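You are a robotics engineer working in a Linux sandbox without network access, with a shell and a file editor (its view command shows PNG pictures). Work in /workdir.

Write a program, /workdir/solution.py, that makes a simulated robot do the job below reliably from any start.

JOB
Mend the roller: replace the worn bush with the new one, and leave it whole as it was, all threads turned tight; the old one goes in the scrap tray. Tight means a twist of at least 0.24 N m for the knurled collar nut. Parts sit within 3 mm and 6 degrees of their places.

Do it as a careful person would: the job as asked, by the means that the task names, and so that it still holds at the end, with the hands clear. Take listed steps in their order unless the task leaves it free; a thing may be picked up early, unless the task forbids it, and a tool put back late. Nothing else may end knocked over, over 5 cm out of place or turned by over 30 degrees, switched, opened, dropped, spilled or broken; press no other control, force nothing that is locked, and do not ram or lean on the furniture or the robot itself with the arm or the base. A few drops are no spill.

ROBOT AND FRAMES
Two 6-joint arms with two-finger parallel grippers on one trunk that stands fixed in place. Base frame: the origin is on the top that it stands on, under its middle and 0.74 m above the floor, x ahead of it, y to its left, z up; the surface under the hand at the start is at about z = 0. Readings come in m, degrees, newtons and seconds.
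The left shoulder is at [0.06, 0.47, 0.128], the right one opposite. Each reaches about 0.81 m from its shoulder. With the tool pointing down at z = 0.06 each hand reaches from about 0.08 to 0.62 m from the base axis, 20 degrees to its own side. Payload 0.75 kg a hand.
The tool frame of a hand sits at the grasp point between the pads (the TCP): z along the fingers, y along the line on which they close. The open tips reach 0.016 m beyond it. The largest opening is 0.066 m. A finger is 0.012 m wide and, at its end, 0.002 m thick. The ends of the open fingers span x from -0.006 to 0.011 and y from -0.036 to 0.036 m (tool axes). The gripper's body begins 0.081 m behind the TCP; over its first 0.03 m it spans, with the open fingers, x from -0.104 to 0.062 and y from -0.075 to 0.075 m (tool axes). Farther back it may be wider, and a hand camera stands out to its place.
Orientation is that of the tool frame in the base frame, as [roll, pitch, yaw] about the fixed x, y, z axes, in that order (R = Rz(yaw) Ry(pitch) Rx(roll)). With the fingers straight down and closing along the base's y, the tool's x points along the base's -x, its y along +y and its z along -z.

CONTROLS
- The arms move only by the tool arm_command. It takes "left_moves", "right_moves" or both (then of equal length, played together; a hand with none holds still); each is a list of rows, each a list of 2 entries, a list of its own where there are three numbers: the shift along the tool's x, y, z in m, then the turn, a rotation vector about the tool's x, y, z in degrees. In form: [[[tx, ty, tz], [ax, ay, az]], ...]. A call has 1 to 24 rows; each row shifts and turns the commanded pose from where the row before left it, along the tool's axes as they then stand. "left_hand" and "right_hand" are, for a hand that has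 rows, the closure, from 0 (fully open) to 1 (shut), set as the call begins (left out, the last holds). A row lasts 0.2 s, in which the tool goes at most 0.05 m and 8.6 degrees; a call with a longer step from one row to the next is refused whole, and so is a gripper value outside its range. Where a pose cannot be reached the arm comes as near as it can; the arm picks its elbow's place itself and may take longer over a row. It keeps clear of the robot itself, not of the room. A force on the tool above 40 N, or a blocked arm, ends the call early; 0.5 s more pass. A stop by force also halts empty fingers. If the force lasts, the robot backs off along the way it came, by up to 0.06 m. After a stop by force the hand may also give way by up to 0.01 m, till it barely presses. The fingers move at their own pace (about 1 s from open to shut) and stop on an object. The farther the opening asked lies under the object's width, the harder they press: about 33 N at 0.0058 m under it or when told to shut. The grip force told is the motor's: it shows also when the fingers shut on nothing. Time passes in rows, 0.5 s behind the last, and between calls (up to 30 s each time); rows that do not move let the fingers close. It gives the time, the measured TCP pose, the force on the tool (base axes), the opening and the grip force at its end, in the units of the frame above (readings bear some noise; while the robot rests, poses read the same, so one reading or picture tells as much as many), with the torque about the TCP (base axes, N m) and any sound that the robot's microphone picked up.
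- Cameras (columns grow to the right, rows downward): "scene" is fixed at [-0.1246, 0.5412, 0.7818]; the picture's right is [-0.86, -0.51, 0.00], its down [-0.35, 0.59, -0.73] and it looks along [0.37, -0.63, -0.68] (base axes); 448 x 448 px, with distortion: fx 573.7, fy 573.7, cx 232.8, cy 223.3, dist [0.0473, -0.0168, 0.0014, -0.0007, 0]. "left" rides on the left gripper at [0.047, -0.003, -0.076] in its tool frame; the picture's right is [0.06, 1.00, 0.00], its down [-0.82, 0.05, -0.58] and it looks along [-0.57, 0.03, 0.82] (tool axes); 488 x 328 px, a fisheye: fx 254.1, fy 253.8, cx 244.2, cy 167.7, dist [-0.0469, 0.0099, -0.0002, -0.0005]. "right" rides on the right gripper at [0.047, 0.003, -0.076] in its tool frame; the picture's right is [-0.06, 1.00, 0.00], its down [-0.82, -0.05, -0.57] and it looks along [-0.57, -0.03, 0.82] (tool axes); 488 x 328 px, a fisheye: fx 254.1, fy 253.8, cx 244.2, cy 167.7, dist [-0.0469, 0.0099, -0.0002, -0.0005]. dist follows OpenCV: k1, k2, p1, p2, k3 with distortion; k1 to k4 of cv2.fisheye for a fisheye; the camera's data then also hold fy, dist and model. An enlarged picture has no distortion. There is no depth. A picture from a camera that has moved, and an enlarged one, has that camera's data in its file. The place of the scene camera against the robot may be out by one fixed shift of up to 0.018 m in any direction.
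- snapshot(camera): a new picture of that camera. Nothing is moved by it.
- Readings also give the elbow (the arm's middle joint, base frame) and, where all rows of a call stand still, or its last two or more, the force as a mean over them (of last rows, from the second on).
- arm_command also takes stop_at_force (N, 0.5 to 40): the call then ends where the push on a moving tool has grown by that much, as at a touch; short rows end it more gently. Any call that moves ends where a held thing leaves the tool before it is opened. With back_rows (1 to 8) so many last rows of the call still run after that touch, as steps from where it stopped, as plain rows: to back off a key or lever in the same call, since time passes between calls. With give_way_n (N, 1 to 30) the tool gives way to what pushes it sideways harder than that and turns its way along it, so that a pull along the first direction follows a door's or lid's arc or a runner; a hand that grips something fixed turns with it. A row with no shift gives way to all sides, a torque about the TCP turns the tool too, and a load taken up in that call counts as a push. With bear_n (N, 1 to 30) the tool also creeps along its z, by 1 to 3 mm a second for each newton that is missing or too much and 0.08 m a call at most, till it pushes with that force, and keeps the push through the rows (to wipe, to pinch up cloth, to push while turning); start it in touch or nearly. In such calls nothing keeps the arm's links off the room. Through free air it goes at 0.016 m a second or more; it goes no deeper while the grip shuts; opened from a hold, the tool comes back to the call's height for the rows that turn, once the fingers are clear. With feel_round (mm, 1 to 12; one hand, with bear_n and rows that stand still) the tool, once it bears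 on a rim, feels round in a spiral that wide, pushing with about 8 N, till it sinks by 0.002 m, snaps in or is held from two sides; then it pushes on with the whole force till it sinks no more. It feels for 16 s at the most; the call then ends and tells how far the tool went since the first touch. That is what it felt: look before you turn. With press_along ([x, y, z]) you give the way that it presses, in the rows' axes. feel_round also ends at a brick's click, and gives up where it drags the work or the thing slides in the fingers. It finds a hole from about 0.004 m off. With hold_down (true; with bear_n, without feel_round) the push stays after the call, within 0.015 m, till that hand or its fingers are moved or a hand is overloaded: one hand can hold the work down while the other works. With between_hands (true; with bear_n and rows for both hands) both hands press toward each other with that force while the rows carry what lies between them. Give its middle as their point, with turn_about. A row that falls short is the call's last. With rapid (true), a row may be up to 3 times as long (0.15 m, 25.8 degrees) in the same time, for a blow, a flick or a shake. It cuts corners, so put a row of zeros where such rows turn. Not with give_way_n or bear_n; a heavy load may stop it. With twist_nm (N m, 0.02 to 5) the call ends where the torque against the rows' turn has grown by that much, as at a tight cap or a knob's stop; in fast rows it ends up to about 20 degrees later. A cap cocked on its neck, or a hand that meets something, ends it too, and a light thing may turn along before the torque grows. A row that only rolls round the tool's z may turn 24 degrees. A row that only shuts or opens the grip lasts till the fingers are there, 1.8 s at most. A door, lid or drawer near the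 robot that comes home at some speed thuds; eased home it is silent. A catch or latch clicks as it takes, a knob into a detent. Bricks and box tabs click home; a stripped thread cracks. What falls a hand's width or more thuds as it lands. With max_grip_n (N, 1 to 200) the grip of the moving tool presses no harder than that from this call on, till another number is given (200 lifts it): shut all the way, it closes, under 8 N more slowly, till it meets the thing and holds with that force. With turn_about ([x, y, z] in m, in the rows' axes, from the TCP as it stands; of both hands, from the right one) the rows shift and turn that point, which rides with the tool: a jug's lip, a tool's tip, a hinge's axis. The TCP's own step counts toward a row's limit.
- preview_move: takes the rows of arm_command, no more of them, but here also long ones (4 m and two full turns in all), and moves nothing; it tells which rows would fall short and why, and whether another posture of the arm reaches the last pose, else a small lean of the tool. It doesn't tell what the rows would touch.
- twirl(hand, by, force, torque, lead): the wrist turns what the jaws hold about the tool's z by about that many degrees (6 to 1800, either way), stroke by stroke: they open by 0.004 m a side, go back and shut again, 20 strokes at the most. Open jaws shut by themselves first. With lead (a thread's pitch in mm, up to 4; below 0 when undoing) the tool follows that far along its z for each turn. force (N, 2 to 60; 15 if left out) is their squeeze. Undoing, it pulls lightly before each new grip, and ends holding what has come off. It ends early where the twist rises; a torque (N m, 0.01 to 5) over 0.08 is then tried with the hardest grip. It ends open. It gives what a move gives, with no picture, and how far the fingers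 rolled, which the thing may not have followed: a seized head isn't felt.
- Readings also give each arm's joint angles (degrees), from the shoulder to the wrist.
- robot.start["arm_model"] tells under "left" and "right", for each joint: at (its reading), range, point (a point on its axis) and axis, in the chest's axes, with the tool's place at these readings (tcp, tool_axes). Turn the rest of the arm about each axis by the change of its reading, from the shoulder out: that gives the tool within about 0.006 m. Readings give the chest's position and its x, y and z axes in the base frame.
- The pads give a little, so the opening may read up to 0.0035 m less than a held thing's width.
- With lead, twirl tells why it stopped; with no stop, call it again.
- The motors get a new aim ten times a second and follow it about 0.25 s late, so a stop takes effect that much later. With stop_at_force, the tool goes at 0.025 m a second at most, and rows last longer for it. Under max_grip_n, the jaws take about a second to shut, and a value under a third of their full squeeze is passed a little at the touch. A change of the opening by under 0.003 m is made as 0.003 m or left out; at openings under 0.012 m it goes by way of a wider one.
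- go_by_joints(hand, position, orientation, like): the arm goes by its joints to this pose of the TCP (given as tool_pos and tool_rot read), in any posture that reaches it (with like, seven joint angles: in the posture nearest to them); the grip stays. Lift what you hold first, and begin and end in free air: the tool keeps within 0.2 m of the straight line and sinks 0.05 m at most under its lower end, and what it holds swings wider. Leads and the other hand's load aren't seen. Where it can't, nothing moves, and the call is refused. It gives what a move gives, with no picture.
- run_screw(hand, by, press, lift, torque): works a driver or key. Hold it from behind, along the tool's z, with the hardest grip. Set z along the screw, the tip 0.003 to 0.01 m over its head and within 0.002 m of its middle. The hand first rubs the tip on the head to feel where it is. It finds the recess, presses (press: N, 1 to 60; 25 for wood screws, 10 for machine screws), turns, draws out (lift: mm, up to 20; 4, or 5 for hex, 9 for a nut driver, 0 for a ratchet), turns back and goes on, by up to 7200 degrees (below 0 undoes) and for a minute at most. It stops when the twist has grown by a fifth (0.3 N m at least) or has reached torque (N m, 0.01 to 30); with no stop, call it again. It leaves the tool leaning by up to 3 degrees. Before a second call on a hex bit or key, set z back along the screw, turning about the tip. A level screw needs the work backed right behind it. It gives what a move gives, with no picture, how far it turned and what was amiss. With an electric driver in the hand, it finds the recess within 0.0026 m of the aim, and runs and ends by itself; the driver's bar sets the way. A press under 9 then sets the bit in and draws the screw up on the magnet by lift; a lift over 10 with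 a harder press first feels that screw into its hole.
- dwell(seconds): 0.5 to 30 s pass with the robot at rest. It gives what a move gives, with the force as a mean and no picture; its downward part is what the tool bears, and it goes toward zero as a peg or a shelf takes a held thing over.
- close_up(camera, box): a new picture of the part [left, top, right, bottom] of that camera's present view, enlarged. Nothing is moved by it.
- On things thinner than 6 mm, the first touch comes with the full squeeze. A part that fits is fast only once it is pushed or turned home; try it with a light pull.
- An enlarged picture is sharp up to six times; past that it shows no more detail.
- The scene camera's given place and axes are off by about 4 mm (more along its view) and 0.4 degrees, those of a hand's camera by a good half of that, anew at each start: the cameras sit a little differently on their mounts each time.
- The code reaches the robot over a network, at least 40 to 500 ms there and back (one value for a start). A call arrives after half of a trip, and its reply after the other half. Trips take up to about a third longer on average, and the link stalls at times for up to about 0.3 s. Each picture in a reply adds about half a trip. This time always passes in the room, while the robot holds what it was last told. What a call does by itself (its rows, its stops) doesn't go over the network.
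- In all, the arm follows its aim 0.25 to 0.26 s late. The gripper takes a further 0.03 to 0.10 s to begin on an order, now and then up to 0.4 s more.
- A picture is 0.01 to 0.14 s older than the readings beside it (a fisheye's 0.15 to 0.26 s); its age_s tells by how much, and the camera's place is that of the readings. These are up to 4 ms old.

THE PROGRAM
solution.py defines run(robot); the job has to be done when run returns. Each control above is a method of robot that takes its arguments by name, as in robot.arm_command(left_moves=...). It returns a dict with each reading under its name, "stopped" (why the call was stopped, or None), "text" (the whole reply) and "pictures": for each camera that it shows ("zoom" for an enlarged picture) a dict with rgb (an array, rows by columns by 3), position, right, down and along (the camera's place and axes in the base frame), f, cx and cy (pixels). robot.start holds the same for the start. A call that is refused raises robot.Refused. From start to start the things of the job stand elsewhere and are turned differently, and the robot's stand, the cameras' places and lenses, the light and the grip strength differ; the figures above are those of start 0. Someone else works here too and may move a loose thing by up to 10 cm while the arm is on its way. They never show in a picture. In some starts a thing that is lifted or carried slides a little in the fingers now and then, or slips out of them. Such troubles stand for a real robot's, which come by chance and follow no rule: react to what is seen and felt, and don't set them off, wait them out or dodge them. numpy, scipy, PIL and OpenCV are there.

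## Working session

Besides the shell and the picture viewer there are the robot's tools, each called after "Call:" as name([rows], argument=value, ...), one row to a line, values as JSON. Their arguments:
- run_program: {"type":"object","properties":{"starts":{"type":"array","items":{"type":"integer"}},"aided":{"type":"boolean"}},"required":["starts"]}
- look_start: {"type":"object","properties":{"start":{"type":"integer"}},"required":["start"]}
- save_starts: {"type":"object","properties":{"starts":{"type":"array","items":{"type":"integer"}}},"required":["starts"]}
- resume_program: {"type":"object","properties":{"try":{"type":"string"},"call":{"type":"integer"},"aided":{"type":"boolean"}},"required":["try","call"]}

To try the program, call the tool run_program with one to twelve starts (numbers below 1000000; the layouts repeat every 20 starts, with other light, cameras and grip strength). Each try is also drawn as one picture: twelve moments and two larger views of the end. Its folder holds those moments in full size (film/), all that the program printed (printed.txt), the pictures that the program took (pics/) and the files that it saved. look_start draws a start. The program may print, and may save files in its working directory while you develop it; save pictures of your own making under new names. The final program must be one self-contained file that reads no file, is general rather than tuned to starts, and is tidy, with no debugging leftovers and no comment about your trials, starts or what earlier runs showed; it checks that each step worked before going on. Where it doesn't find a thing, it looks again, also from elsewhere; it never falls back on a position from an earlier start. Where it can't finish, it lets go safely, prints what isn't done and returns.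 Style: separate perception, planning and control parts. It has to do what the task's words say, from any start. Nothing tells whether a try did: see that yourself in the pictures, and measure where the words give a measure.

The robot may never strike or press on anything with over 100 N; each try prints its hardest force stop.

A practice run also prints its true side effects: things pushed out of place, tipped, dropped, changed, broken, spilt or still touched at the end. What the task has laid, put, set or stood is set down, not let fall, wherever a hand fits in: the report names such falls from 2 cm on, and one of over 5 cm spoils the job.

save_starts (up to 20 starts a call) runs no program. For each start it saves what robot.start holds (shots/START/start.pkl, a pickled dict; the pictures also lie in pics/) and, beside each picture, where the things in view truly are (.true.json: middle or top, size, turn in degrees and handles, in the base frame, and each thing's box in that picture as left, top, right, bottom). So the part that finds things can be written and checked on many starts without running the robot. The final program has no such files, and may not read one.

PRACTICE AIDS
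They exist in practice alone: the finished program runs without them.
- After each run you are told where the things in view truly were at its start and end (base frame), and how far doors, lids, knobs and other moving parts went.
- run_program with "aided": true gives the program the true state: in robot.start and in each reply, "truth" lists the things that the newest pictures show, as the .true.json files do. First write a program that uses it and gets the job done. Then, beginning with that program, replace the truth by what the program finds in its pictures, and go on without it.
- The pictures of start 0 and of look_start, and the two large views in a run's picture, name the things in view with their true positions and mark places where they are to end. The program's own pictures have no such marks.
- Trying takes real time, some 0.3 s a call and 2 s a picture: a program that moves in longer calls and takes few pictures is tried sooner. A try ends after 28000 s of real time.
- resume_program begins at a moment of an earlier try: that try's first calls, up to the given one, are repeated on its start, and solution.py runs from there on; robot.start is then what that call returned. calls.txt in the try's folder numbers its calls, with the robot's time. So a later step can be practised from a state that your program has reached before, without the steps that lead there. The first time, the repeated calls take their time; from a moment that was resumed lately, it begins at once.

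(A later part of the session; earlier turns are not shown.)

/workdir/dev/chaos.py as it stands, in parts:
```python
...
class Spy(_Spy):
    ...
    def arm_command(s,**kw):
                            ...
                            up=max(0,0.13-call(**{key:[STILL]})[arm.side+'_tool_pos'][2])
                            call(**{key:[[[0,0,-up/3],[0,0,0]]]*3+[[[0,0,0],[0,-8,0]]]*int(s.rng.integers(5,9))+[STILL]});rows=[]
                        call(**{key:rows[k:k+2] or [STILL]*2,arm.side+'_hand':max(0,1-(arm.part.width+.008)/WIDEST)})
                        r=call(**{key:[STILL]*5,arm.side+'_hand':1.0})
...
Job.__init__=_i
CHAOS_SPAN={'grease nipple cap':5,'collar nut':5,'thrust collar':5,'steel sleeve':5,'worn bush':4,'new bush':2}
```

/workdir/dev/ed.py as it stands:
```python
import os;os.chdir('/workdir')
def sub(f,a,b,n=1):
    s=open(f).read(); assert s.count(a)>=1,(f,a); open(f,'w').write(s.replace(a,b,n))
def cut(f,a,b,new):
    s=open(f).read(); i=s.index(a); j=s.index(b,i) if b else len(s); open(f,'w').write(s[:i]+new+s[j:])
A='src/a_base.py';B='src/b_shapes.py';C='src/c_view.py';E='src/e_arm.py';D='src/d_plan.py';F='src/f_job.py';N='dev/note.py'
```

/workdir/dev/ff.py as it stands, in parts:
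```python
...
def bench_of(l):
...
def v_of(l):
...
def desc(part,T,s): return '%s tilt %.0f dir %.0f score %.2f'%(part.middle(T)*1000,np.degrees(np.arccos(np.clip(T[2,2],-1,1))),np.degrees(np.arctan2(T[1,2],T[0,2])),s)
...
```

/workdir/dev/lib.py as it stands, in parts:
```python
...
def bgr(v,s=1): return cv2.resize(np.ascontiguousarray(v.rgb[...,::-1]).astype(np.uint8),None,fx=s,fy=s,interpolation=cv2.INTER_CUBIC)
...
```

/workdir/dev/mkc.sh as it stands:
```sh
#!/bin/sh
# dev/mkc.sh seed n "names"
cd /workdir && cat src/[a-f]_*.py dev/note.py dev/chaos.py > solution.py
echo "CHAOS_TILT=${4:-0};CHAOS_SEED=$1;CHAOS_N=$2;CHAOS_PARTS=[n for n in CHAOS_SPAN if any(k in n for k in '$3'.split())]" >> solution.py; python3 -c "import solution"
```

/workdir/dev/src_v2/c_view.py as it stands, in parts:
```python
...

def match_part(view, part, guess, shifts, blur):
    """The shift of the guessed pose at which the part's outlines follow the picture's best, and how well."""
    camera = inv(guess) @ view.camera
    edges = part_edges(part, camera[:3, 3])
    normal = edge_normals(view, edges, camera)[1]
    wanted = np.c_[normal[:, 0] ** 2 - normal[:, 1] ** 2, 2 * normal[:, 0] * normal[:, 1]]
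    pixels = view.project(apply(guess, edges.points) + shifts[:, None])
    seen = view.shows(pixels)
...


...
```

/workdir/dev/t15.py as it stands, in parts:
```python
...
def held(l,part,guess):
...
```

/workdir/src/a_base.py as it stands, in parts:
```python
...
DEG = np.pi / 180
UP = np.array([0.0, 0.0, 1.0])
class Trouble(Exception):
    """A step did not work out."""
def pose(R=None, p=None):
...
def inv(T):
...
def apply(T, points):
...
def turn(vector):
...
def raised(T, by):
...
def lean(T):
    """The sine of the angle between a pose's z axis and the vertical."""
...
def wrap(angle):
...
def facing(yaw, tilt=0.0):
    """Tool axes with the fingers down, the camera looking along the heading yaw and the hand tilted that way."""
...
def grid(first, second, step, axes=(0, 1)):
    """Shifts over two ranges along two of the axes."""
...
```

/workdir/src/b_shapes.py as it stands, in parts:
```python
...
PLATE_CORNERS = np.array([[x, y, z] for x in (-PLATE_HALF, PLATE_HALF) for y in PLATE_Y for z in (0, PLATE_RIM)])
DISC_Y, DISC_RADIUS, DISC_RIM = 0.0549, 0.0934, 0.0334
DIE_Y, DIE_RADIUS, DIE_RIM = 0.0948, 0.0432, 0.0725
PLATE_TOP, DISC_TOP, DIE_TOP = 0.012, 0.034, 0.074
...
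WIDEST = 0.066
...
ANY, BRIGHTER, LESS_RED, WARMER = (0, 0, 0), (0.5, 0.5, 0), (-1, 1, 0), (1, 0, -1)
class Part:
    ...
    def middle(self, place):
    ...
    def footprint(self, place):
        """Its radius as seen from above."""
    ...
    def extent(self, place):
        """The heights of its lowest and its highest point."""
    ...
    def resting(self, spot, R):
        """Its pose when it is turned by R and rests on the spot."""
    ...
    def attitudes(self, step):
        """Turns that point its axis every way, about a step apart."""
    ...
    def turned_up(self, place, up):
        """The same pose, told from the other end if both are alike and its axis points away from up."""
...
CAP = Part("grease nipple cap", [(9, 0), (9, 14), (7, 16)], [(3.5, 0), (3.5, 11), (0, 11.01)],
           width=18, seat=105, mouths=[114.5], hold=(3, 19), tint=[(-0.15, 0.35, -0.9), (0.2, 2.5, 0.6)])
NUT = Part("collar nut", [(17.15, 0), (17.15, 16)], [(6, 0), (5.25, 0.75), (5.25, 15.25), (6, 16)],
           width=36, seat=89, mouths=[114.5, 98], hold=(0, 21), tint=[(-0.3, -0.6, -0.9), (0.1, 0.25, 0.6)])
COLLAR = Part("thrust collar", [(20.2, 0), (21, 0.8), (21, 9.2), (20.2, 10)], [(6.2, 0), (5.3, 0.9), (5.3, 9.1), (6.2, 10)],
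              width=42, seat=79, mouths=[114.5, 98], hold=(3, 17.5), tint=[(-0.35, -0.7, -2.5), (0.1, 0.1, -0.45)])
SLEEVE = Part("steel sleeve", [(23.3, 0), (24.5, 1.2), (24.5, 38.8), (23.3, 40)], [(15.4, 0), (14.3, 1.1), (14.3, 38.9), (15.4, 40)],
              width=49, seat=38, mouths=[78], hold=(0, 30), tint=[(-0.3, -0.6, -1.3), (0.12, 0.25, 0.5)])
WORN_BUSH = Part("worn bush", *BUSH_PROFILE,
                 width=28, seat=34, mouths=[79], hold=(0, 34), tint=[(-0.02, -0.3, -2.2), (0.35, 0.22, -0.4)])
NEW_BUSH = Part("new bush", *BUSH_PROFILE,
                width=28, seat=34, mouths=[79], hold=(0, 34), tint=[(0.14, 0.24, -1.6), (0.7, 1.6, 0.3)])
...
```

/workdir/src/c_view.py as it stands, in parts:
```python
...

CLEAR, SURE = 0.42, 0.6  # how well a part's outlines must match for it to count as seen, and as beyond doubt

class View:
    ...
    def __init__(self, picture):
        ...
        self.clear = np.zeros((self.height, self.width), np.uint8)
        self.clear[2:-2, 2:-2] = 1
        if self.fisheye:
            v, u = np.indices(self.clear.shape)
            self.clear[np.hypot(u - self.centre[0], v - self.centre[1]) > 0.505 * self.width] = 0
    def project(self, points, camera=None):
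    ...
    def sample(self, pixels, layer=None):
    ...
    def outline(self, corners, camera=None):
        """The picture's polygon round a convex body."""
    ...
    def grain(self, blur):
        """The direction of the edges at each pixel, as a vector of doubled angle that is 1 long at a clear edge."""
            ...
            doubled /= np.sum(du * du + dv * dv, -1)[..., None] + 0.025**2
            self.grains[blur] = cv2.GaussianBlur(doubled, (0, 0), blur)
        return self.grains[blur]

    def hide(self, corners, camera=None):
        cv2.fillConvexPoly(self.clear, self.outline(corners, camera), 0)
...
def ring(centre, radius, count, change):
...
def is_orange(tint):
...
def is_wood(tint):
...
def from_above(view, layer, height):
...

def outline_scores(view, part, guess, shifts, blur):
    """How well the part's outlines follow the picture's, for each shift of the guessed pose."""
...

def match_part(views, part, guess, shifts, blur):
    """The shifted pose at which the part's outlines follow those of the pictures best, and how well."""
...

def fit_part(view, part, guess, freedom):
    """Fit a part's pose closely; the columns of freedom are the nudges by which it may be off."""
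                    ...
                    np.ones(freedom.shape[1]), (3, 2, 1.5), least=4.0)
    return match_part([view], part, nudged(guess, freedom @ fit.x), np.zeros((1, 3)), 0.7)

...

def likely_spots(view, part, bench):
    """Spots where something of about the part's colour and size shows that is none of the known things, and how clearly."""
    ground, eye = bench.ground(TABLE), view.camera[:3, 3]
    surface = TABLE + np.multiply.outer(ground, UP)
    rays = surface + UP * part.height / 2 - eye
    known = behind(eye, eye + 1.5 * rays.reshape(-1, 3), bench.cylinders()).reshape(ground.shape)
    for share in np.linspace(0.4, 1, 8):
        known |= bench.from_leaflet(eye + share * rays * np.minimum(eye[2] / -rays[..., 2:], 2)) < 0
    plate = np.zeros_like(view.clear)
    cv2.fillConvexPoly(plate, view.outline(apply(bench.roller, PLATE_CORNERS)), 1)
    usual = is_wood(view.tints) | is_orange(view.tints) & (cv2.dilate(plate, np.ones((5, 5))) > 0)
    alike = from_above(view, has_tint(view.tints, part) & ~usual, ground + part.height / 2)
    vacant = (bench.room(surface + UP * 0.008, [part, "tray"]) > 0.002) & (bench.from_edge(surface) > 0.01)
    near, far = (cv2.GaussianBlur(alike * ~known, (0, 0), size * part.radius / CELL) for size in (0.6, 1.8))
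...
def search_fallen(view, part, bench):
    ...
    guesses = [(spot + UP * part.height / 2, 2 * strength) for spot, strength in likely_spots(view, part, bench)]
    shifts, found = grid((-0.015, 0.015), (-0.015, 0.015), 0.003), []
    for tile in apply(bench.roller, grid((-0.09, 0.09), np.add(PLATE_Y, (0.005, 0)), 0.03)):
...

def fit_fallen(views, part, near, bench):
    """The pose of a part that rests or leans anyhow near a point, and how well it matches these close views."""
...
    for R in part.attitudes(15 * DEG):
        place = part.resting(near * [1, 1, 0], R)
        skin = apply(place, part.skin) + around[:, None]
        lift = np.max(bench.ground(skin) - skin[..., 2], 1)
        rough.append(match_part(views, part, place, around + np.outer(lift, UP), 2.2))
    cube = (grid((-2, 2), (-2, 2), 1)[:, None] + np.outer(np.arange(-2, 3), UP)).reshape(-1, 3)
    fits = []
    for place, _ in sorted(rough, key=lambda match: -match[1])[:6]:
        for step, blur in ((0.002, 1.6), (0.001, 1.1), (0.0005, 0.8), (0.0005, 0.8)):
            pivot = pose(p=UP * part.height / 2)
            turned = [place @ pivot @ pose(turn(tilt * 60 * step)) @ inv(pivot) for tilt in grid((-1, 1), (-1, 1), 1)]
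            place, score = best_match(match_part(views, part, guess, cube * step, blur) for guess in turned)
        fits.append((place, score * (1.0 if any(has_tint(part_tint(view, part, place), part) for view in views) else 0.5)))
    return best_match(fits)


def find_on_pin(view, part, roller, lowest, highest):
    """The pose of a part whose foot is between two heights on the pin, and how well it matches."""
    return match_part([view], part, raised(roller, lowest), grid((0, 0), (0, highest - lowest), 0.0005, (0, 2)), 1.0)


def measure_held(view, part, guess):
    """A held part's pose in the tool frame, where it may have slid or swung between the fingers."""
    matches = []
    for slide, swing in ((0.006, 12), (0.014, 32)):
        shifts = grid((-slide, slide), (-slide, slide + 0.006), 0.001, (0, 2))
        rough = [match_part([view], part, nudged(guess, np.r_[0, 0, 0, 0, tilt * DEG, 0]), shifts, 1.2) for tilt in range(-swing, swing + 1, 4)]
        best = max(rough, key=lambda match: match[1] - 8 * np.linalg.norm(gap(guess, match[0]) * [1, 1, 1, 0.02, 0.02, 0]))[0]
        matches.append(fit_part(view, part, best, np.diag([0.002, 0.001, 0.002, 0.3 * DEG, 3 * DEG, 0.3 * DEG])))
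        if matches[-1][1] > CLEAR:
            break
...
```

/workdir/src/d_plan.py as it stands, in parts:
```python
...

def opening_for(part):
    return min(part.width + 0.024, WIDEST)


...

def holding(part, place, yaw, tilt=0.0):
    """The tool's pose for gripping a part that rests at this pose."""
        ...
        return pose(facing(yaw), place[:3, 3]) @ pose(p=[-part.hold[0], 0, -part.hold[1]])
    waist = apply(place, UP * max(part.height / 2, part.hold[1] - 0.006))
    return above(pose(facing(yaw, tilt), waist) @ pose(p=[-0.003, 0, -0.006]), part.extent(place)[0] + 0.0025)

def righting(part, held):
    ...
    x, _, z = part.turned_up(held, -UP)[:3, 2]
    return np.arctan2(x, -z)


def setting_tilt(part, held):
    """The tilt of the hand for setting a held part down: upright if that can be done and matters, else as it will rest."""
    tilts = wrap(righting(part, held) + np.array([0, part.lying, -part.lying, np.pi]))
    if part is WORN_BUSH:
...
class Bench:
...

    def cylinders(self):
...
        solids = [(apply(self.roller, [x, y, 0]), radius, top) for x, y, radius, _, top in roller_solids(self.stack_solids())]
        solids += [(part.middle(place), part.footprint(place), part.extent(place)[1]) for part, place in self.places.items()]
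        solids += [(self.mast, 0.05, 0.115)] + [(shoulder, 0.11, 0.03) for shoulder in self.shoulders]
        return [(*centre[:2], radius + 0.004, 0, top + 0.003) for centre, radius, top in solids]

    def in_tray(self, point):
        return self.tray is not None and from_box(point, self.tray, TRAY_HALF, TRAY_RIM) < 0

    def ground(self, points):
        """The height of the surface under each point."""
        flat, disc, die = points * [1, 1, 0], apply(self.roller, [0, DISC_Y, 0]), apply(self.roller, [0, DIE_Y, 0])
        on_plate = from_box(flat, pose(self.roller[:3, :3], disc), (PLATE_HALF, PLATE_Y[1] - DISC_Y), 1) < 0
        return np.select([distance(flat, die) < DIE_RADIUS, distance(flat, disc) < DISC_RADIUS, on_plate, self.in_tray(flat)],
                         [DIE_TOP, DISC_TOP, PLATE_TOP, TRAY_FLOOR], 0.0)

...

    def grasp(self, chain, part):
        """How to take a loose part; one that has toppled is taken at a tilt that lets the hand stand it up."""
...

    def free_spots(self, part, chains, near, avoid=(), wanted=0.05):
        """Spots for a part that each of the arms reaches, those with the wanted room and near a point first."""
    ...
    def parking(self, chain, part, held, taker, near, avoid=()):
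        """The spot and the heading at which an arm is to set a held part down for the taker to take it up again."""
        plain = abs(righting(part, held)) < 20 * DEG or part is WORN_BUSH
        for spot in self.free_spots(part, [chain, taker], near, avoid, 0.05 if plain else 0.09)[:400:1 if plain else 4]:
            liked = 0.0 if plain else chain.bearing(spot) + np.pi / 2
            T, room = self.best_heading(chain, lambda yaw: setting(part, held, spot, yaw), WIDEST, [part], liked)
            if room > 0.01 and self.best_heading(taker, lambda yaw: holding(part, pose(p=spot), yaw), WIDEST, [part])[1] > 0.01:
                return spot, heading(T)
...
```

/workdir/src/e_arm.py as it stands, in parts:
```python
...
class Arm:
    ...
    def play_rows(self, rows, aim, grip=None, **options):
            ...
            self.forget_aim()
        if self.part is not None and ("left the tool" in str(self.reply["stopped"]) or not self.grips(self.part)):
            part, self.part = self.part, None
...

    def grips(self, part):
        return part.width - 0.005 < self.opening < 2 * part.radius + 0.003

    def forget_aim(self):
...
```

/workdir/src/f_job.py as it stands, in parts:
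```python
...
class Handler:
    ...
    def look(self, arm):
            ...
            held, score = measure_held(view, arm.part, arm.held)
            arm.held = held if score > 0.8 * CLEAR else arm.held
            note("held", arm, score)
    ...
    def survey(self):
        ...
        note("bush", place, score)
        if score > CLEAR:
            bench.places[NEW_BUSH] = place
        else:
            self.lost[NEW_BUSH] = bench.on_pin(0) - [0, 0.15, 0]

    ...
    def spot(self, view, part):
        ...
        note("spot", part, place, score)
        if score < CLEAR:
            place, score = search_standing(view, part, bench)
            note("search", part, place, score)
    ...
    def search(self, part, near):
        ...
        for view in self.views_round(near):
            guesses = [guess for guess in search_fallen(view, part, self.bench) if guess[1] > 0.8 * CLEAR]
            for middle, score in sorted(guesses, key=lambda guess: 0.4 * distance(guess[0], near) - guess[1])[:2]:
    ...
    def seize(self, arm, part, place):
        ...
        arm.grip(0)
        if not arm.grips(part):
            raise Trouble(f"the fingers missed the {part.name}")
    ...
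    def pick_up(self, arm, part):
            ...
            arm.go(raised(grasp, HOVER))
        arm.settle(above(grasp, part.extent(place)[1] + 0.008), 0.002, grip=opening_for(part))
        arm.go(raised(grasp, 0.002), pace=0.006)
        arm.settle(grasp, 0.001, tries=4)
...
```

View /workdir/dev/a.png

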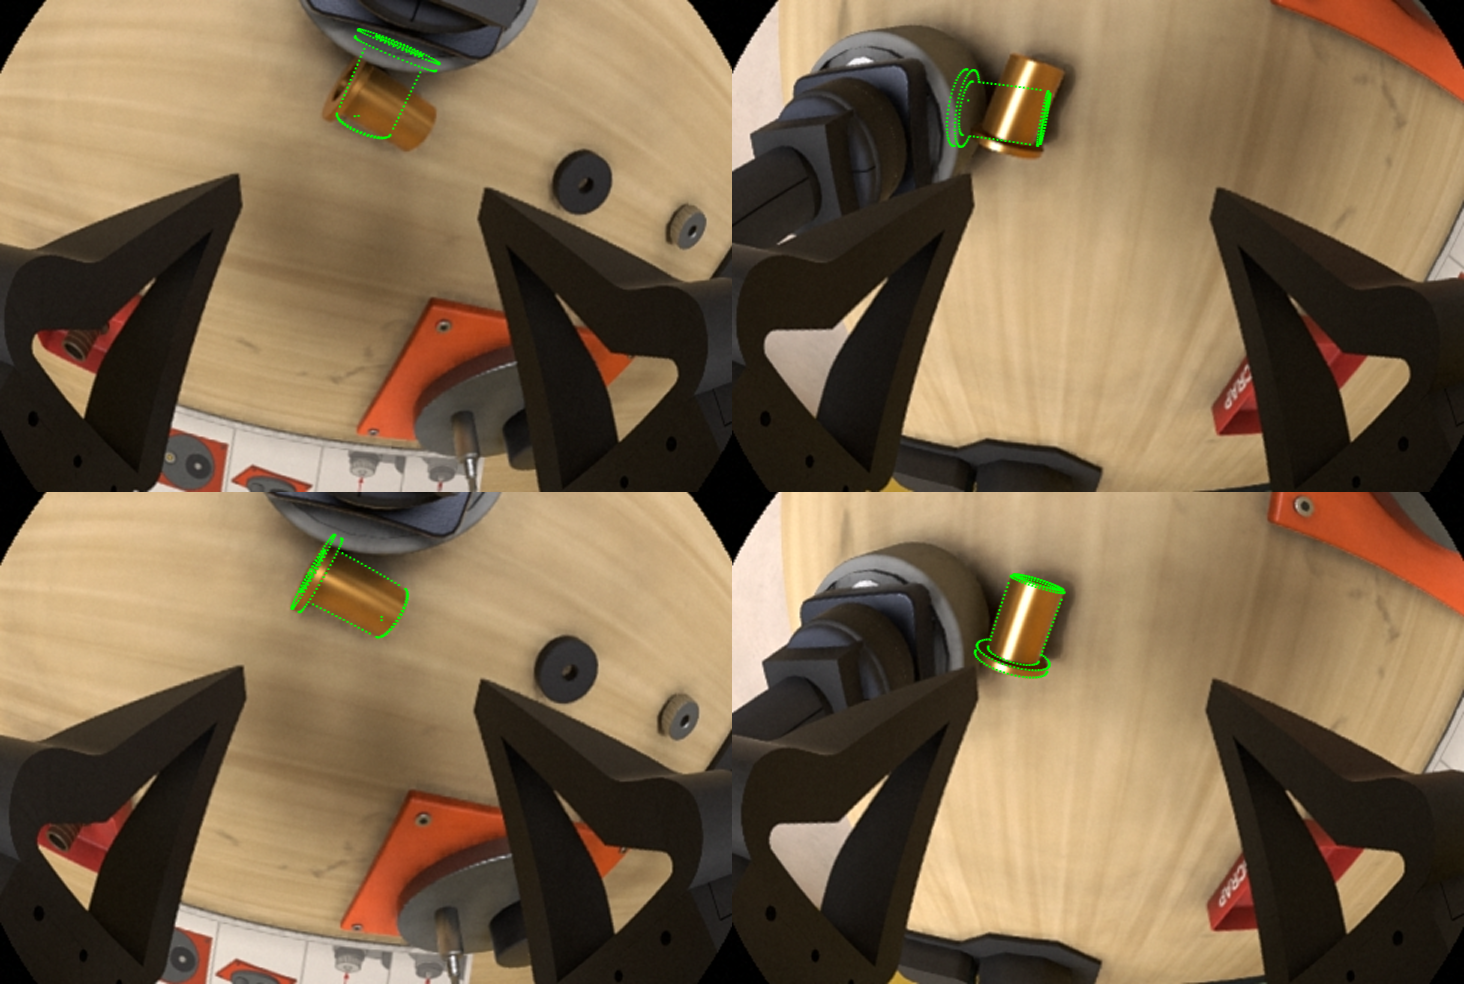

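```bash
cd /workdir && python3 - <<'E'
exec(open('/workdir/dev/ed.py').read())
cut(C,"def likely_spots(","    ground, eye =",'''def foreign(view, bench):
    """Which pixels show neither the table's wood nor the roller's plate."""
    plate = np.zeros_like(view.clear)
    cv2.fillConvexPoly(plate, view.outline(apply(bench.roller, PLATE_CORNERS)), 1)
    return ~is_wood(view.tints) & ~(is_orange(view.tints) & (cv2.dilate(plate, np.ones((5, 5))) > 0))


def likely_spots(view, part, bench):
    """Spots where something of about the part's colour and size shows that is none of the known things, and how clearly."""
''')
cut(C,"    plate = np.zeros_like(view.clear)\n    cv2.fillConvexPoly(plate, view.outline(apply(bench.roller, PLATE_CORNERS)), 1)\n    usual","    vacant = (bench.room(surface","""    alike = from_above(view, has_tint(view.tints, part) & foreign(view, bench), ground + part.height / 2)
""")
cut(C,"def fit_fallen(","def find_on_pin",'''def fit_fallen(views, part, near, bench):
    """The pose of a part that rests or leans anyhow near a point, and how well it matches these close views.

    Each view may place it a little differently, since the hand's pose is less well known away from the roller.
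    """
    colours = [np.float32(0.5 * has_tint(view.tints, part) + 0.5 * ~is_wood(view.tints)) for view in views]

    def scores(place, shifts, blur):
        body = apply(place, part.skin[::5]) + shifts[:, None]
        return [outline_scores(view, part, place, shifts, blur) + 0.5 * (view.sample(view.project(body), colour).mean(1) - 0.9)
                for view, colour in zip(views, colours)]

    def best(place, shifts, blur, slack):
        apart = np.linalg.norm(shifts[:, None] - shifts, axis=2) / slack
        score = np.mean([np.max(each - 0.03 * apart**2, 1) for each in scores(place, shifts, blur)], 0)
        return pose(p=shifts[np.argmax(score)]) @ place, float(score.max())

    around, rough = grid((-0.027, 0.027), (-0.027, 0.027), 0.003), []
    for R in part.attitudes(15 * DEG):
        place = part.resting(near * [1, 1, 0], R)
        skin = apply(place, part.skin) + around[:, None]
        rough.append(best(place, around + np.outer(np.max(bench.ground(skin) - skin[..., 2], 1), UP), 2.2, 0.003))
    cube = (grid((-3, 3), (-3, 3), 1)[:, None] + np.outer(np.arange(-1, 2), UP)).reshape(-1, 3)
    pivot, fits = pose(p=UP * part.height / 2), []
    for place, _ in sorted(rough, key=lambda match: -match[1])[:6]:
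        for step, swing, blur in ((0.002, 7, 1.6), (0.001, 4, 1.1), (0.001, 2, 0.8)):
            turned = [place @ pivot @ pose(turn(tilt * swing * DEG)) @ inv(pivot) for tilt in grid((-1, 1), (-1, 1), 1)]
            place, score = best_match(best(guess, cube * step, blur, 0.002) for guess in turned)
        fits.append((place, score * (1.0 if any(has_tint(part_tint(view, part, place), part) for view in views) else 0.5)))
    return best_match(fits)


''')
cut(C,"def outline_scores(","def fit_part",open(C).read()[open(C).read().index("def outline_scores("):open(C).read().index("def match_part(")]+'''def match_part(view, part, guess, shifts, blur):
    """The shifted pose at which the part's outlines follow the picture's best, and how well."""
    score = outline_scores(view, part, guess, shifts, blur)
    return pose(p=shifts[np.argmax(score)]) @ guess, float(score.max())


''')
s=open(C).read();s=s.replace("match_part([view], part,","match_part(view, part,");open(C,'w').write(s)
E
cd dev; python3 ff4.py 026_start5 "new bush" 0 1 2| grep -v "^  look"; python3 ff4.py 026_start3 "new bush" 0 1 | grep -v "^  look";python3 ff4.py 026_start7 "steel sleeve" 0  | grep -v "^  look"; python3 ff.py 2>&1 | tail -3; python3 - <<'E'
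import sys;sys.path.insert(0,'/workdir/dev')
from ff import *
LOG,_=pickle.load(open('/workdir/runs/025_start5/log.pkl','rb'));b=bench_of(LOG[41])
V=[v_of(LOG[i]) for i in (41,43)]
t=time.time();T,s=fit_fallen(V,WORN_BUSH,np.array([.31,.085,.03]),b);print(time.time()-t,desc(WORN_BUSH,T,s))
for part in (NUT,COLLAR,SLEEVE,CAP,NEW_BUSH):
  for near in ([.31,.085,.03],[.297,.202,.05],[.3,.15,.05]):
    T,s=fit_fallen(V,part,np.array(near),b);print(part.name,desc(part,T,s))
E
```

```text
  examined new bush [68.5  0.  15. ] tilt 92 dir -6 0.44 truth [([0.072, 0.008, 0.017], 98, -46.0)]
[78.    5.   16.25] tilt 98 dir 71 score 0.50
  examined new bush [78.   6.  13.8] tilt 96 dir 75 0.5 truth [([0.072, 0.008, 0.017], 98, -43.0)]
[78.    5.   14.25] tilt 98 dir 75 score 0.49
  examined new bush [78.   5.  12.3] tilt 98 dir 73 0.46 truth [([0.072, 0.008, 0.017], 98, -43.0)]
[78.  6. 16.] tilt 99 dir 74 score 0.48
  examined new bush [262.  -88.5  22.5] tilt 0 dir 0 0.76 truth [([0.257, -0.083, 0.022], 0, 46.0)]
[262. -88.  20.] tilt 0 dir 0 score 0.71
  examined new bush [269. -14.  20.] tilt 0 dir 0 0.77 truth [([0.262, -0.01, 0.022], 0, 46.0)]
[269. -14.  22.] tilt 0 dir 0 score 0.75
  examined steel sleeve [103.5 274.   21. ] tilt 0 dir 0 0.78 truth [([0.105, 0.271, 0.02], 180, -48.0)]
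[104. 274.  18.] tilt 0 dir 0 score 0.71
  File "<string>", line 175, in middle
  File "<string>", line 35, in apply
IndexError: too many indices for array: array is 1-dimensional, but 2 were indexed
16.27637815475464 [308.    68.    20.26] tilt 115 dir -89 score 0.73
collar nut [309.    88.    31.15] tilt 90 dir 82 score 0.16
collar nut [263.   195.    52.85] tilt 67 dir 59 score 0.31
collar nut [321.   129.    51.15] tilt 77 dir -70 score 0.45
thrust collar [308.    83.    28.23] tilt 65 dir 87 score 0.15
thrust collar [316.   198.    51.34] tilt 75 dir 114 score 0.33
thrust collar [322. 126.  51.] tilt 81 dir -67 score 0.41
steel sleeve [314.   95.   38.9] tilt 78 dir -82 score 0.25
steel sleeve [304.   169.    68.18] tilt 67 dir 95 score 0.36
steel sleeve [311.  138.   58.9] tilt 75 dir -61 score 0.44
grease nipple cap [301.   104.    23.01] tilt 102 dir 95 score 0.18
grease nipple cap [278.   195.    76.52] tilt 118 dir -109 score 0.09
grease nipple cap [300. 150.  45.] tilt 90 dir -73 score 0.14
new bush [307.    68.    21.26] tilt 114 dir -91 score 0.26
new bush [273. 215.  98.] tilt 90 dir 180 score 0.01
new bush [315.   143.    62.01] tilt 75 dir -66 score 0.23
```

```bash
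cd /workdir && python3 - <<'E'
exec(open('/workdir/dev/ed.py').read())
sub(C,"""        self.clear[2:-2, 2:-2] = 1
""","""        self.clear[2:-2, 2:-2] = 1
        self.unexplained = np.ones_like(self.clear)
""")
sub(C,"cv2.GaussianBlur(doubled, (0, 0), blur)","cv2.GaussianBlur(doubled * self.unexplained[..., None], (0, 0), blur)")
sub(C,"""    def hide(self""","""    def discount(self, solids):
        \"\"\"Leave the edges of these upright convex bodies, each given by its corners, out of the grain.\"\"\"
        for corners in solids:
            top = corners[corners[:, 2] > corners[:, 2].mean()]
            cv2.polylines(self.unexplained, [self.outline(corners), self.outline(top)], True, 0, 5)
        self.grains = {}

    def hide(self""")
cut(D,"    def cylinders(self)","    def in_tray",'''    def cylinders(self):
        """The round things that are known, as (x, y, radius, low, high)."""
        solids = [(apply(self.roller, [0, DISC_Y, 0]), DISC_RADIUS, PLATE_TOP, DISC_TOP),
                  (apply(self.roller, [0, DIE_Y, 0]), DIE_RADIUS, DISC_TOP, DIE_TOP),
                  (apply(self.roller, [0, DIE_Y, 0]), 0.011, DIE_TOP, DIE_TOP + 0.009), (self.mast, 0.05, 0, 0.115)]
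        solids += [(self.on_pin(0), radius, DISC_TOP, top) for radius, top in self.stack_solids()]
        solids += [(part.middle(place), part.footprint(place), *part.extent(place)) for part, place in self.places.items()]
        solids += [(shoulder, 0.11, 0, 0.03) for shoulder in self.shoulders]
        return np.array([(*centre[:2], *sizes) for centre, *sizes in solids])

    def solids(self):
        """The corners of the plate and of the round things."""
        round_things = [np.vstack([ring([x, y, z], radius, 36, ANY).points for z in heights]) for x, y, radius, *heights in self.cylinders()]
        return [apply(self.roller, PLATE_CORNERS)] + round_things

''')
sub(C,"bench.cylinders())","bench.cylinders() + [0, 0, 0.004, -1, 0.003])")
sub(C,"""    shifts, found = grid((-0.015""","""    view.discount(bench.solids())
    shifts, found = grid((-0.015""")
sub(C,"""    colours = [np.float32""","""    for view in views:
        view.discount(bench.solids())
    colours = [np.float32""")
E
cd dev; python3 ff4.py 026_start5 "new bush" 0 1 | grep -v "^  look"; cat > ff5.py <<'E'
from ff import *
from multiprocessing import Pool
LOG,_=pickle.load(open('/workdir/runs/025_start5/log.pkl','rb'));b=bench_of(LOG[41])
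V=[v_of(LOG[i]) for i in (41,43)]
def f(a):
    part=([WORN_BUSH,NUT,COLLAR,SLEEVE])[a[0]];T,s=fit_fallen(V,part,np.array(a[1]),b);return part.name+' '+desc(part,T,s)
if __name__=='__main__':
    cv2.setNumThreads(1)
    for r in map(f,[(k,n) for k in range(4) for n in ([.31,.085,.03],[.297,.202,.05],[.3,.15,.05])]): print(r)
    cv2.imwrite('a.png',np.hstack([bgr(v,1)*(v.unexplained[...,None]) for v in V]))
E
nproc; python3 ff5.py; python3 ff2.py | cut -c1-200
```

```text
  examined new bush [68.5  0.  15. ] tilt 92 dir -6 0.44 truth [([0.072, 0.008, 0.017], 98, -46.0)]
[78.    5.   15.25] tilt 98 dir 72 score 0.47
  examined new bush [78.   6.  13.8] tilt 96 dir 75 0.5 truth [([0.072, 0.008, 0.017], 98, -43.0)]
[78.    5.   14.25] tilt 100 dir 75 score 0.45
2
worn bush [308.    68.    20.26] tilt 115 dir -91 score 0.61
worn bush [318.   199.    89.66] tilt 114 dir -103 score -0.03
worn bush [287.   124.    56.01] tilt 73 dir -66 score 0.03
collar nut [308.    88.    33.15] tilt 90 dir 84 score 0.14
collar nut [266.   168.    51.64] tilt 82 dir 26 score 0.21
collar nut [307.   148.    48.15] tilt 91 dir 87 score 0.27
thrust collar [308.    80.    16.83] tilt 6 dir -121 score 0.14
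thrust collar [313.   200.    52.34] tilt 73 dir 103 score 0.27
thrust collar [310. 147.  52.] tilt 94 dir 94 score 0.16
steel sleeve [314.    72.    30.33] tilt 62 dir 103 score 0.17
steel sleeve [307.   169.    63.18] tilt 73 dir 105 score 0.23
steel sleeve [282.  154.   60.5] tilt 92 dir -164 score 0.20
021_start0 51 thrust collar 1.0s [[0.137, 0.289, 0.005]] [([395.0, 35.0, 5.0], 0.36), ([375.0, 90.0, 33.0], 0.13), ([384.0, 89.0, 17.0], 0.12), ([289.0, 82.0, 33.0], 0.1), ([302.0, 86.0, 33.0], 0.1)]
021_start13 49 worn bush 2.7s [[0.201, -0.046, 0.017]] [([210.0, -65.0, 22.0], 0.59), ([320.0, -170.0, 22.0], 0.1), ([295.0, 154.0, 51.0], 0.1), ([290.0, 159.0, 51.0], 0.1), ([219.0, 100.0, 51.0], 0.0
021_start17 54 new bush 4.5s [[0.214, -0.036, 0.022]] [([210.0, -45.0, 22.0], 1.0), ([328.0, 24.0, 29.0], 0.35), ([334.0, 28.0, 29.0], 0.31), ([307.0, 59.0, 51.0], 0.29), ([272.0, 29.0, 29.0], 0.18)]
024_start11 24 collar nut 1.8s [[0.139, 0.115, 0.008]] [([130.0, 120.0, 8.0], 1.24), ([655.0, -95.0, 8.0], 0.35), ([243.0, 102.0, 29.0], 0.17), ([245.0, 102.0, 29.0], 0.17), ([189.0, 101.0, 20.0], 0.1
025_start0 61 thrust collar 2.9s [[0.213, 0.187, 0.039]] [([227.0, 186.0, 39.0], 0.52), ([225.0, 187.0, 55.0], 0.32), ([175.0, 440.0, 5.0], 0.27), ([231.0, 282.0, 33.0], 0.14), ([236.0, 274.0, 33.0], 
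025_start0 69 collar nut 2.0s [[0.232, 0.137, 0.042]] [([247.0, 136.0, 42.0], 0.63), ([665.0, 330.0, 8.0], 0.56), ([585.0, 305.0, 8.0], 0.55), ([239.0, 159.0, 51.0], 0.38), ([202.0, 285.0, 17.0], 0.37
025_start2 35 steel sleeve 3.5s [[-0.15, 0.231, 0.02]] [([-135.0, 240.0, 20.0], 1.0), ([435.0, 515.0, 20.0], 0.47), ([199.0, 324.0, 32.0], 0.17), ([199.0, 324.0, 32.0], 0.17), ([177.0, 329.0, 36.0], 0
025_start2 52 new bush 6.4s [[0.127, 0.082, 0.034]] [([139.0, 92.0, 34.0], 0.62), ([141.0, 97.0, 29.0], 0.17), ([173.0, 229.0, 51.0], 0.12), ([59.0, 148.0, 51.0], 0.11), ([152.0, 198.0, 51.0], 0.11)]
025_start3 23 collar nut 2.7s [[0.159, 0.138, 0.042]] [([165.0, 134.0, 42.0], 0.59), ([580.0, 325.0, 8.0], 0.43), ([465.0, 285.0, 8.0], 0.36), ([520.0, 305.0, 8.0], 0.29), ([145.0, 251.0, 17.0], 0.21)
025_start4 8 grease nipple cap 3.9s [] [([102.0, 95.0, 20.0], 0.22), ([102.0, 95.0, 20.0], 0.22), ([101.0, 304.0, 20.0], 0.16)]
025_start4 46 collar nut 2.6s [[0.041, 0.169, 0.008]] [([40.0, 165.0, 8.0], 1.09), ([50.0, 15.0, 8.0], 0.47), ([560.0, 405.0, 8.0], 0.4), ([99.0, 96.0, 20.0], 0.19), ([99.0, 97.0, 20.0], 0.19)]
025_start4 57 steel sleeve 4.0s [[0.065, 0.192, 0.024]] [([60.0, 195.0, 20.0], 0.7), ([87.0, 191.0, 25.0], 0.47), ([87.0, 191.0, 25.0], 0.47), ([50.0, 20.0, 20.0], 0.33), ([540.0, 405.0, 20.0], 0.25)]
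025_start5 9 grease nipple cap 3.2s [[0.133, 0.166, 0.008]] [([135.0, 165.0, 8.0], 1.19), ([204.0, 97.0, 20.0], 0.2), ([252.0, 239.0, 82.0], 0.14), ([255.0, 102.0, 21.0], 0.13), ([255.0, 102.0, 21.0],
025_start5 41 worn bush 6.0s [[0.302, 0.068, 0.022]] [([310.0, 75.0, 22.0], 1.05), ([315.0, -110.0, 22.0], 0.22), ([311.0, 73.0, 17.0], 0.21), ([312.0, 74.0, 17.0], 0.2), ([285.0, 365.0, 22.0], 0.2)]
025_start6 29 thrust collar 2.6s [[0.045, 0.191, 0.005]] [([50.0, 190.0, 5.0], 1.19), ([140.0, 620.0, 5.0], 0.16), ([270.0, 204.0, 33.0], 0.11), ([270.0, 204.0, 33.0], 0.11), ([253.0, 203.0, 33.0], 0.
```

View /workdir/dev/a.png

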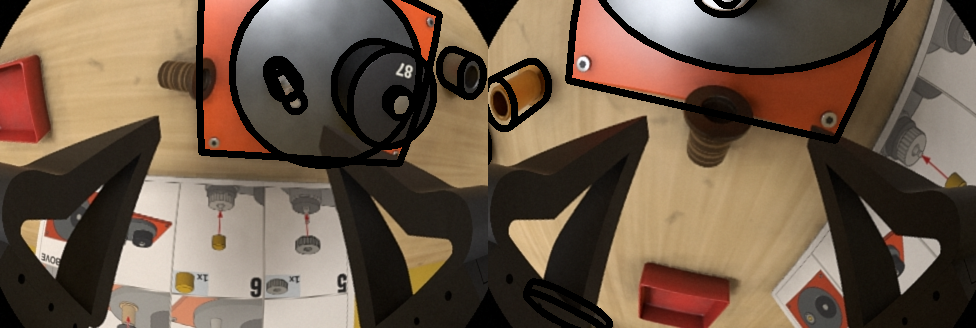

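```bash
cd /workdir && python3 - <<'E'
exec(open('/workdir/dev/ed.py').read())
sub(C,"CLEAR, SURE = 0.42, 0.6  # how well a part's outlines must match for it to count as seen, and as beyond doubt",
 "FAINT, CLEAR, SURE = 0.34, 0.42, 0.6  # how well a part's outlines match the picture")
sub(C,"        if matches[-1][1] > CLEAR:","        if matches[-1][1] > CLEAR:")
sub(F,"score > 0.8 * CLEAR else","score > FAINT else")
sub(F,"guess[1] > 0.8 * CLEAR]","guess[1] > FAINT]")
sub(F,"""        if score > CLEAR:
            self.bench.places[part] = part.turned_up(place, UP)
        return score > CLEAR
""","""        if score > FAINT:
            self.bench.places[part] = part.turned_up(place, UP)
        return score > FAINT
""")
sub(F,"""        if score < CLEAR:
            place, score = search_standing""","""        if score < (CLEAR if lean(expected) < 0.15 else FAINT):
            place, score = search_standing""")
sub(D,'''def opening_for(part):
    return min(part.width + 0.024, WIDEST)
''','''def endwise(held):
    """Whether a part at this pose in the tool frame has its ends between the fingers."""
    return abs(held[1, 2]) > 0.7


def opening_for(part, held=np.eye(4)):
    return min((part.height if endwise(held) else part.width) + 0.024, WIDEST)
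''')
sub(D,"    return np.arctan2(x, -z)\n","    return np.pi / 2 if endwise(held) else np.arctan2(x, -z)\n")
sub(D,"""    tilts = wrap(righting""","""    if endwise(held):
        return 0.0
    tilts = wrap(righting""")
sub(D,"""def holding(part, place, yaw, tilt=0.0):""","""def holding(part, place, yaw, tilt=0.0):""")
sub(D,"""    waist = apply(place, UP * max(part.height / 2, part.hold[1] - 0.006))
""","""    by_the_ends = endwise(inv(pose(facing(yaw))) @ place)
    waist = apply(place, UP * (part.height / 2 if by_the_ends else max(part.height / 2, part.hold[1] - 0.006)))
""")
cut(D,"    def grasp(self","    def free_spots",'''    def best_grasp(self, chain, part, yaws):
        """The best grasp at these headings, and its room; a toppled part is taken at a tilt that lets the hand stand it up."""
        place, poses, costs = self.places[part], [], []
        stays = place[2, 2] > 0.9 or part is WORN_BUSH
        for tilt in np.array([0, -15, 15, -30, 30, 40, -45, -55]) * DEG:
            for yaw in yaws:
                poses.append(holding(part, place, yaw, tilt))
                needed = 0.0 if stays else righting(part, inv(poses[-1]) @ place)
                beyond = max(needed - TILTS[1], TILTS[0] - needed, 0)
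                costs.append(0.001 * abs(wrap(yaw)) + (0.02 if stays else 0.002) * abs(tilt) + 0.015 * beyond)
        return self.best_pose(chain, poses, np.array(costs), opening_for(part, inv(poses[0]) @ place), [part])

    def grasp(self, chain, part):
        """How to take a loose part; one that lies close along something else is taken by its ends."""
        place = self.places[part]
        along = np.arctan2(*place[1::-1, 2]) + np.array([0, np.pi])
        grasp, room = self.best_grasp(chain, part, np.arange(-180, 180, 15) * DEG if lean(place) < 0.15 else along)
        if room < -0.012 and lean(place) > 0.9:
            grasp, room = max((grasp, room), self.best_grasp(chain, part, along + np.pi / 2), key=lambda choice: choice[1])
        if room < -0.018:
            raise Trouble(f"the hand has no room to take the {part.name}")
        return grasp

''')
sub(D,"plain = abs(righting(part, held)) < 20 * DEG or part is WORN_BUSH","plain = abs(setting_tilt(part, held)) < 20 * DEG")
sub(D,"""[part], liked)
""","""[part], liked)
""")
sub(D,"""        for spot in self.free_spots(part, [chain, taker], near, avoid, 0.05 if plain else 0.09)[:400:1 if plain else 4]:""",
"""        wanted = 0.05 if plain and not endwise(held) else 0.09
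        for spot in self.free_spots(part, [chain, taker], near, avoid, wanted)[:400:1 if plain else 4]:""")
sub(E,'''    def grips(self, part):
        return part.width - 0.005 < self.opening < 2 * part.radius + 0.003
''','''    def grips(self, part, held):
        least, most = (part.height, part.height) if endwise(held) else (part.width, 2 * part.radius)
        return least - 0.005 < self.opening < most + 0.003
''')
sub(E,"not self.grips(self.part))","not self.grips(self.part, self.held))")
sub(F,"if not arm.grips(part):","if not arm.grips(part, inv(arm.pose) @ place):")
sub(F,"0.002, grip=opening_for(part))\n        arm.go(raised(grasp, 0.002)","0.002, grip=opening_for(part, inv(grasp) @ place))\n        arm.go(raised(grasp, 0.002)")
sub('dev/chaos.py',"s.rng.integers(5,9)","s.rng.integers(7,10)")
sub('dev/chaos.py',"(arm.part.width+.008)","(arm.opening+.010)")
sub('dev/chaos.py',"'steel sleeve':5","'steel sleeve':3")
E
dev/mkc.sh 1 1 "sleeve new" 1
```

```text
(no output)
```

Call:
run_program(starts=[5,8,9,12,13], aided=true)

```text
start 5: the program ran to its end; ended at 1359 s after 629 calls; force stops 0; side effects: none; picture: runs/027_start5/film.png
truly, at the start (base frame, m): new bush middle [0.141, 0.07, 0.022], turned 142.0 degrees; steel sleeve middle [0.29, 0.15, 0.058], turned -90.0 degrees; thrust collar middle [0.29, 0.15, 0.084], turned -90.0 degrees; knurled collar nut middle [0.29, 0.15, 0.097], turned -90.0 degrees; grease nipple cap middle [0.29, 0.15, 0.113], turned -90.0 degrees; scrap tray top [0.31, -0.2, 0.004], turned -93.0 degrees; scrap tray middle [0.31, -0.2, 0.018], turned -93.0 degrees; roller leaflet middle [0.526, 0.053, 0.133], turned -90.0 degrees
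truly, at the end (base frame, m): steel sleeve middle [0.29, 0.149, 0.058], turned -83.0 degrees; thrust collar middle [0.291, 0.15, 0.084], turned -90.0 degrees; knurled collar nut middle [0.29, 0.15, 0.097], turned 123.0 degrees; grease nipple cap middle [0.29, 0.15, 0.113], turned -90.0 degrees; worn bush middle [0.312, -0.201, 0.026], turned -92.0 degrees; scrap tray top [0.31, -0.2, 0.004], turned -93.0 degrees; scrap tray middle [0.31, -0.2, 0.018], turned -93.0 degrees
chaos {'new bush': 0}
Trouble: the new bush slipped from the left hand.
SLIP new bush near [192.4  93.3 179.9] truth [([0.109, 0.108, 0.022], 0)]
Trouble: the steel sleeve does not go on the pin.
The roller is mended and the worn bush is in the scrap tray.
cpu 76 pics 104

start 8: the program ran to its end; ended at 1091 s after 534 calls; force stops 0; side effects: none; picture: runs/027_start8/film.png
truly, at the start (base frame, m): new bush middle [0.285, 0.043, 0.022], turned -103.0 degrees; steel sleeve middle [0.29, 0.15, 0.058], turned -90.0 degrees; thrust collar middle [0.29, 0.15, 0.084], turned -90.0 degrees; knurled collar nut middle [0.29, 0.15, 0.097], turned -90.0 degrees; grease nipple cap middle [0.29, 0.15, 0.113], turned -90.0 degrees; scrap tray top [0.31, -0.2, 0.004], turned -93.0 degrees; roller leaflet middle [0.525, 0.242, 0.133], turned -92.0 degrees; scrap tray middle [0.31, -0.2, 0.018], turned -93.0 degrees
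truly, at the end (base frame, m): steel sleeve middle [0.29, 0.15, 0.058], turned 85.0 degrees; thrust collar middle [0.29, 0.15, 0.084], turned -90.0 degrees; knurled collar nut middle [0.29, 0.15, 0.097], turned 114.0 degrees; grease nipple cap middle [0.29, 0.15, 0.113], turned -90.0 degrees; worn bush middle [0.312, -0.199, 0.026], turned -90.0 degrees; scrap tray top [0.31, -0.2, 0.004], turned -93.0 degrees; scrap tray middle [0.31, -0.2, 0.018], turned -93.0 degrees; roller leaflet middle [0.525, 0.242, 0.133], turned -92.0 degrees
chaos {'steel sleeve': 1}
Trouble: the steel sleeve slipped from the left hand.
SLIP steel sleeve near [148.9 222.4 134.1] truth [([0.104, 0.245, 0.028], 157)]
The roller is mended and the worn bush is in the scrap tray.
cpu 60 pics 92

start 9: the program ran to its end; ended at 858 s after 371 calls; force stops 0; side effects: none; picture: runs/027_start9/film.png
truly, at the start (base frame, m): new bush middle [0.22, 0.006, 0.022], turned 33.0 degrees; steel sleeve middle [0.19, 0.15, 0.058], turned -90.0 degrees; thrust collar middle [0.19, 0.15, 0.084], turned -90.0 degrees; knurled collar nut middle [0.19, 0.15, 0.097], turned -90.0 degrees; grease nipple cap middle [0.19, 0.15, 0.113], turned -90.0 degrees; scrap tray top [0.21, -0.2, 0.004], turned -93.0 degrees; roller leaflet middle [0.421, 0.244, 0.133], turned -86.0 degrees; scrap tray middle [0.21, -0.2, 0.018], turned -93.0 degrees
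truly, at the end (base frame, m): new bush middle [0.19, 0.15, 0.056], turned 33.0 degrees; steel sleeve middle [-0.151, -0.052, 0.025], turned 79.0 degrees; thrust collar middle [-0.03, 0.154, 0.005], turned -90.0 degrees; knurled collar nut middle [-0.015, 0.269, 0.008], turned -107.0 degrees; grease nipple cap middle [0.04, 0.208, 0.008], turned -90.0 degrees; worn bush middle [0.209, -0.199, 0.026], turned -90.0 degrees; scrap tray top [0.21, -0.2, 0.004], turned -93.0 degrees; roller leaflet middle [0.421, 0.244, 0.133], turned -86.0 degrees; scrap tray middle [0.21, -0.2, 0.018], turned -93.0 degrees
chaos {'steel sleeve': 2}
Trouble: the steel sleeve slipped from the left hand.
SLIP steel sleeve near [-36.3 212.2 170.8] truth [([-0.15, -0.049, 0.025], 90)]
Trouble: a pose is out of the left arm's range.
Trouble: a pose is out of the left arm's range.
Trouble: a pose is out of the left arm's range.
Trouble: a pose is out of the left arm's range.
Stopped: a pose is out of the left arm's range.
Not done: fitting the steel sleeve, fitting the thrust collar, fitting the collar nut, fitting the grease nipple cap.
cpu 117 pics 71

start 12: the program ran to its end; ended at 1116 s after 592 calls; force stops 0; side effects: none; picture: runs/027_start12/film.png
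truly, at the start (base frame, m): new bush middle [0.337, 0.008, 0.022], turned -159.0 degrees; steel sleeve middle [0.24, 0.1, 0.058], turned -90.0 degrees; thrust collar middle [0.24, 0.1, 0.084], turned -90.0 degrees; knurled collar nut middle [0.24, 0.1, 0.097], turned -90.0 degrees; grease nipple cap middle [0.24, 0.1, 0.113], turned -90.0 degrees; scrap tray top [0.286, -0.137, 0.004], turned 15.0 degrees; roller leaflet middle [0.522, 0.224, 0.133], turned -90.0 degrees; scrap tray middle [0.286, -0.137, 0.018], turned 15.0 degrees
truly, at the end (base frame, m): steel sleeve middle [0.241, 0.1, 0.058], turned 24.0 degrees; thrust collar middle [0.24, 0.099, 0.084], turned -91.0 degrees; knurled collar nut middle [0.24, 0.1, 0.097], turned -116.0 degrees; grease nipple cap middle [0.24, 0.1, 0.113], turned -111.0 degrees; worn bush middle [0.289, -0.137, 0.026], turned -90.0 degrees; scrap tray top [0.286, -0.137, 0.004], turned 15.0 degrees; roller leaflet middle [0.522, 0.224, 0.133], turned -90.0 degrees; scrap tray middle [0.286, -0.137, 0.018], turned 15.0 degrees
chaos {'steel sleeve': 2}
Trouble: the collar nut slipped from the left hand.
SLIP collar nut near [ 91.1 215.  104.1] truth [([0.092, 0.235, 0.008], 0)]
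Trouble: the steel sleeve slipped from the left hand.
SLIP steel sleeve near [153.4  -5.9 187. ] truth [([0.077, -0.012, 0.02], 180)]
The roller is mended and the worn bush is in the scrap tray.
cpu 97 pics 97

start 13: the program ran to its end; ended at 1176 s after 558 calls; force stops 0; side effects: none; picture: runs/027_start13/film.png
truly, at the start (base frame, m): new bush middle [0.315, -0.039, 0.022], turned -32.0 degrees; steel sleeve middle [0.24, 0.1, 0.058], turned -90.0 degrees; thrust collar middle [0.24, 0.1, 0.084], turned -90.0 degrees; knurled collar nut middle [0.24, 0.1, 0.097], turned -90.0 degrees; grease nipple cap middle [0.24, 0.1, 0.113], turned -90.0 degrees; scrap tray top [0.258, -0.17, 0.004], turned 120.0 degrees; roller leaflet middle [0.498, 0.017, 0.133], turned -90.0 degrees; scrap tray middle [0.258, -0.17, 0.018], turned 120.0 degrees
truly, at the end (base frame, m): steel sleeve middle [0.24, 0.1, 0.058], turned -66.0 degrees; thrust collar middle [0.24, 0.1, 0.084], turned -98.0 degrees; knurled collar nut middle [0.24, 0.1, 0.097], turned 137.0 degrees; grease nipple cap middle [0.24, 0.1, 0.113], turned -61.0 degrees; worn bush middle [0.259, -0.172, 0.026], turned -90.0 degrees; scrap tray top [0.258, -0.17, 0.004], turned 120.0 degrees; scrap tray middle [0.258, -0.17, 0.018], turned 120.0 degrees
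chaos {'steel sleeve': 0}
Trouble: the steel sleeve slipped from the left hand.
SLIP steel sleeve near [159.5 118.9 176.6] truth [([0.023, 0.138, 0.02], 180)]
The roller is mended and the worn bush is in the scrap tray.
cpu 111 pics 99
```

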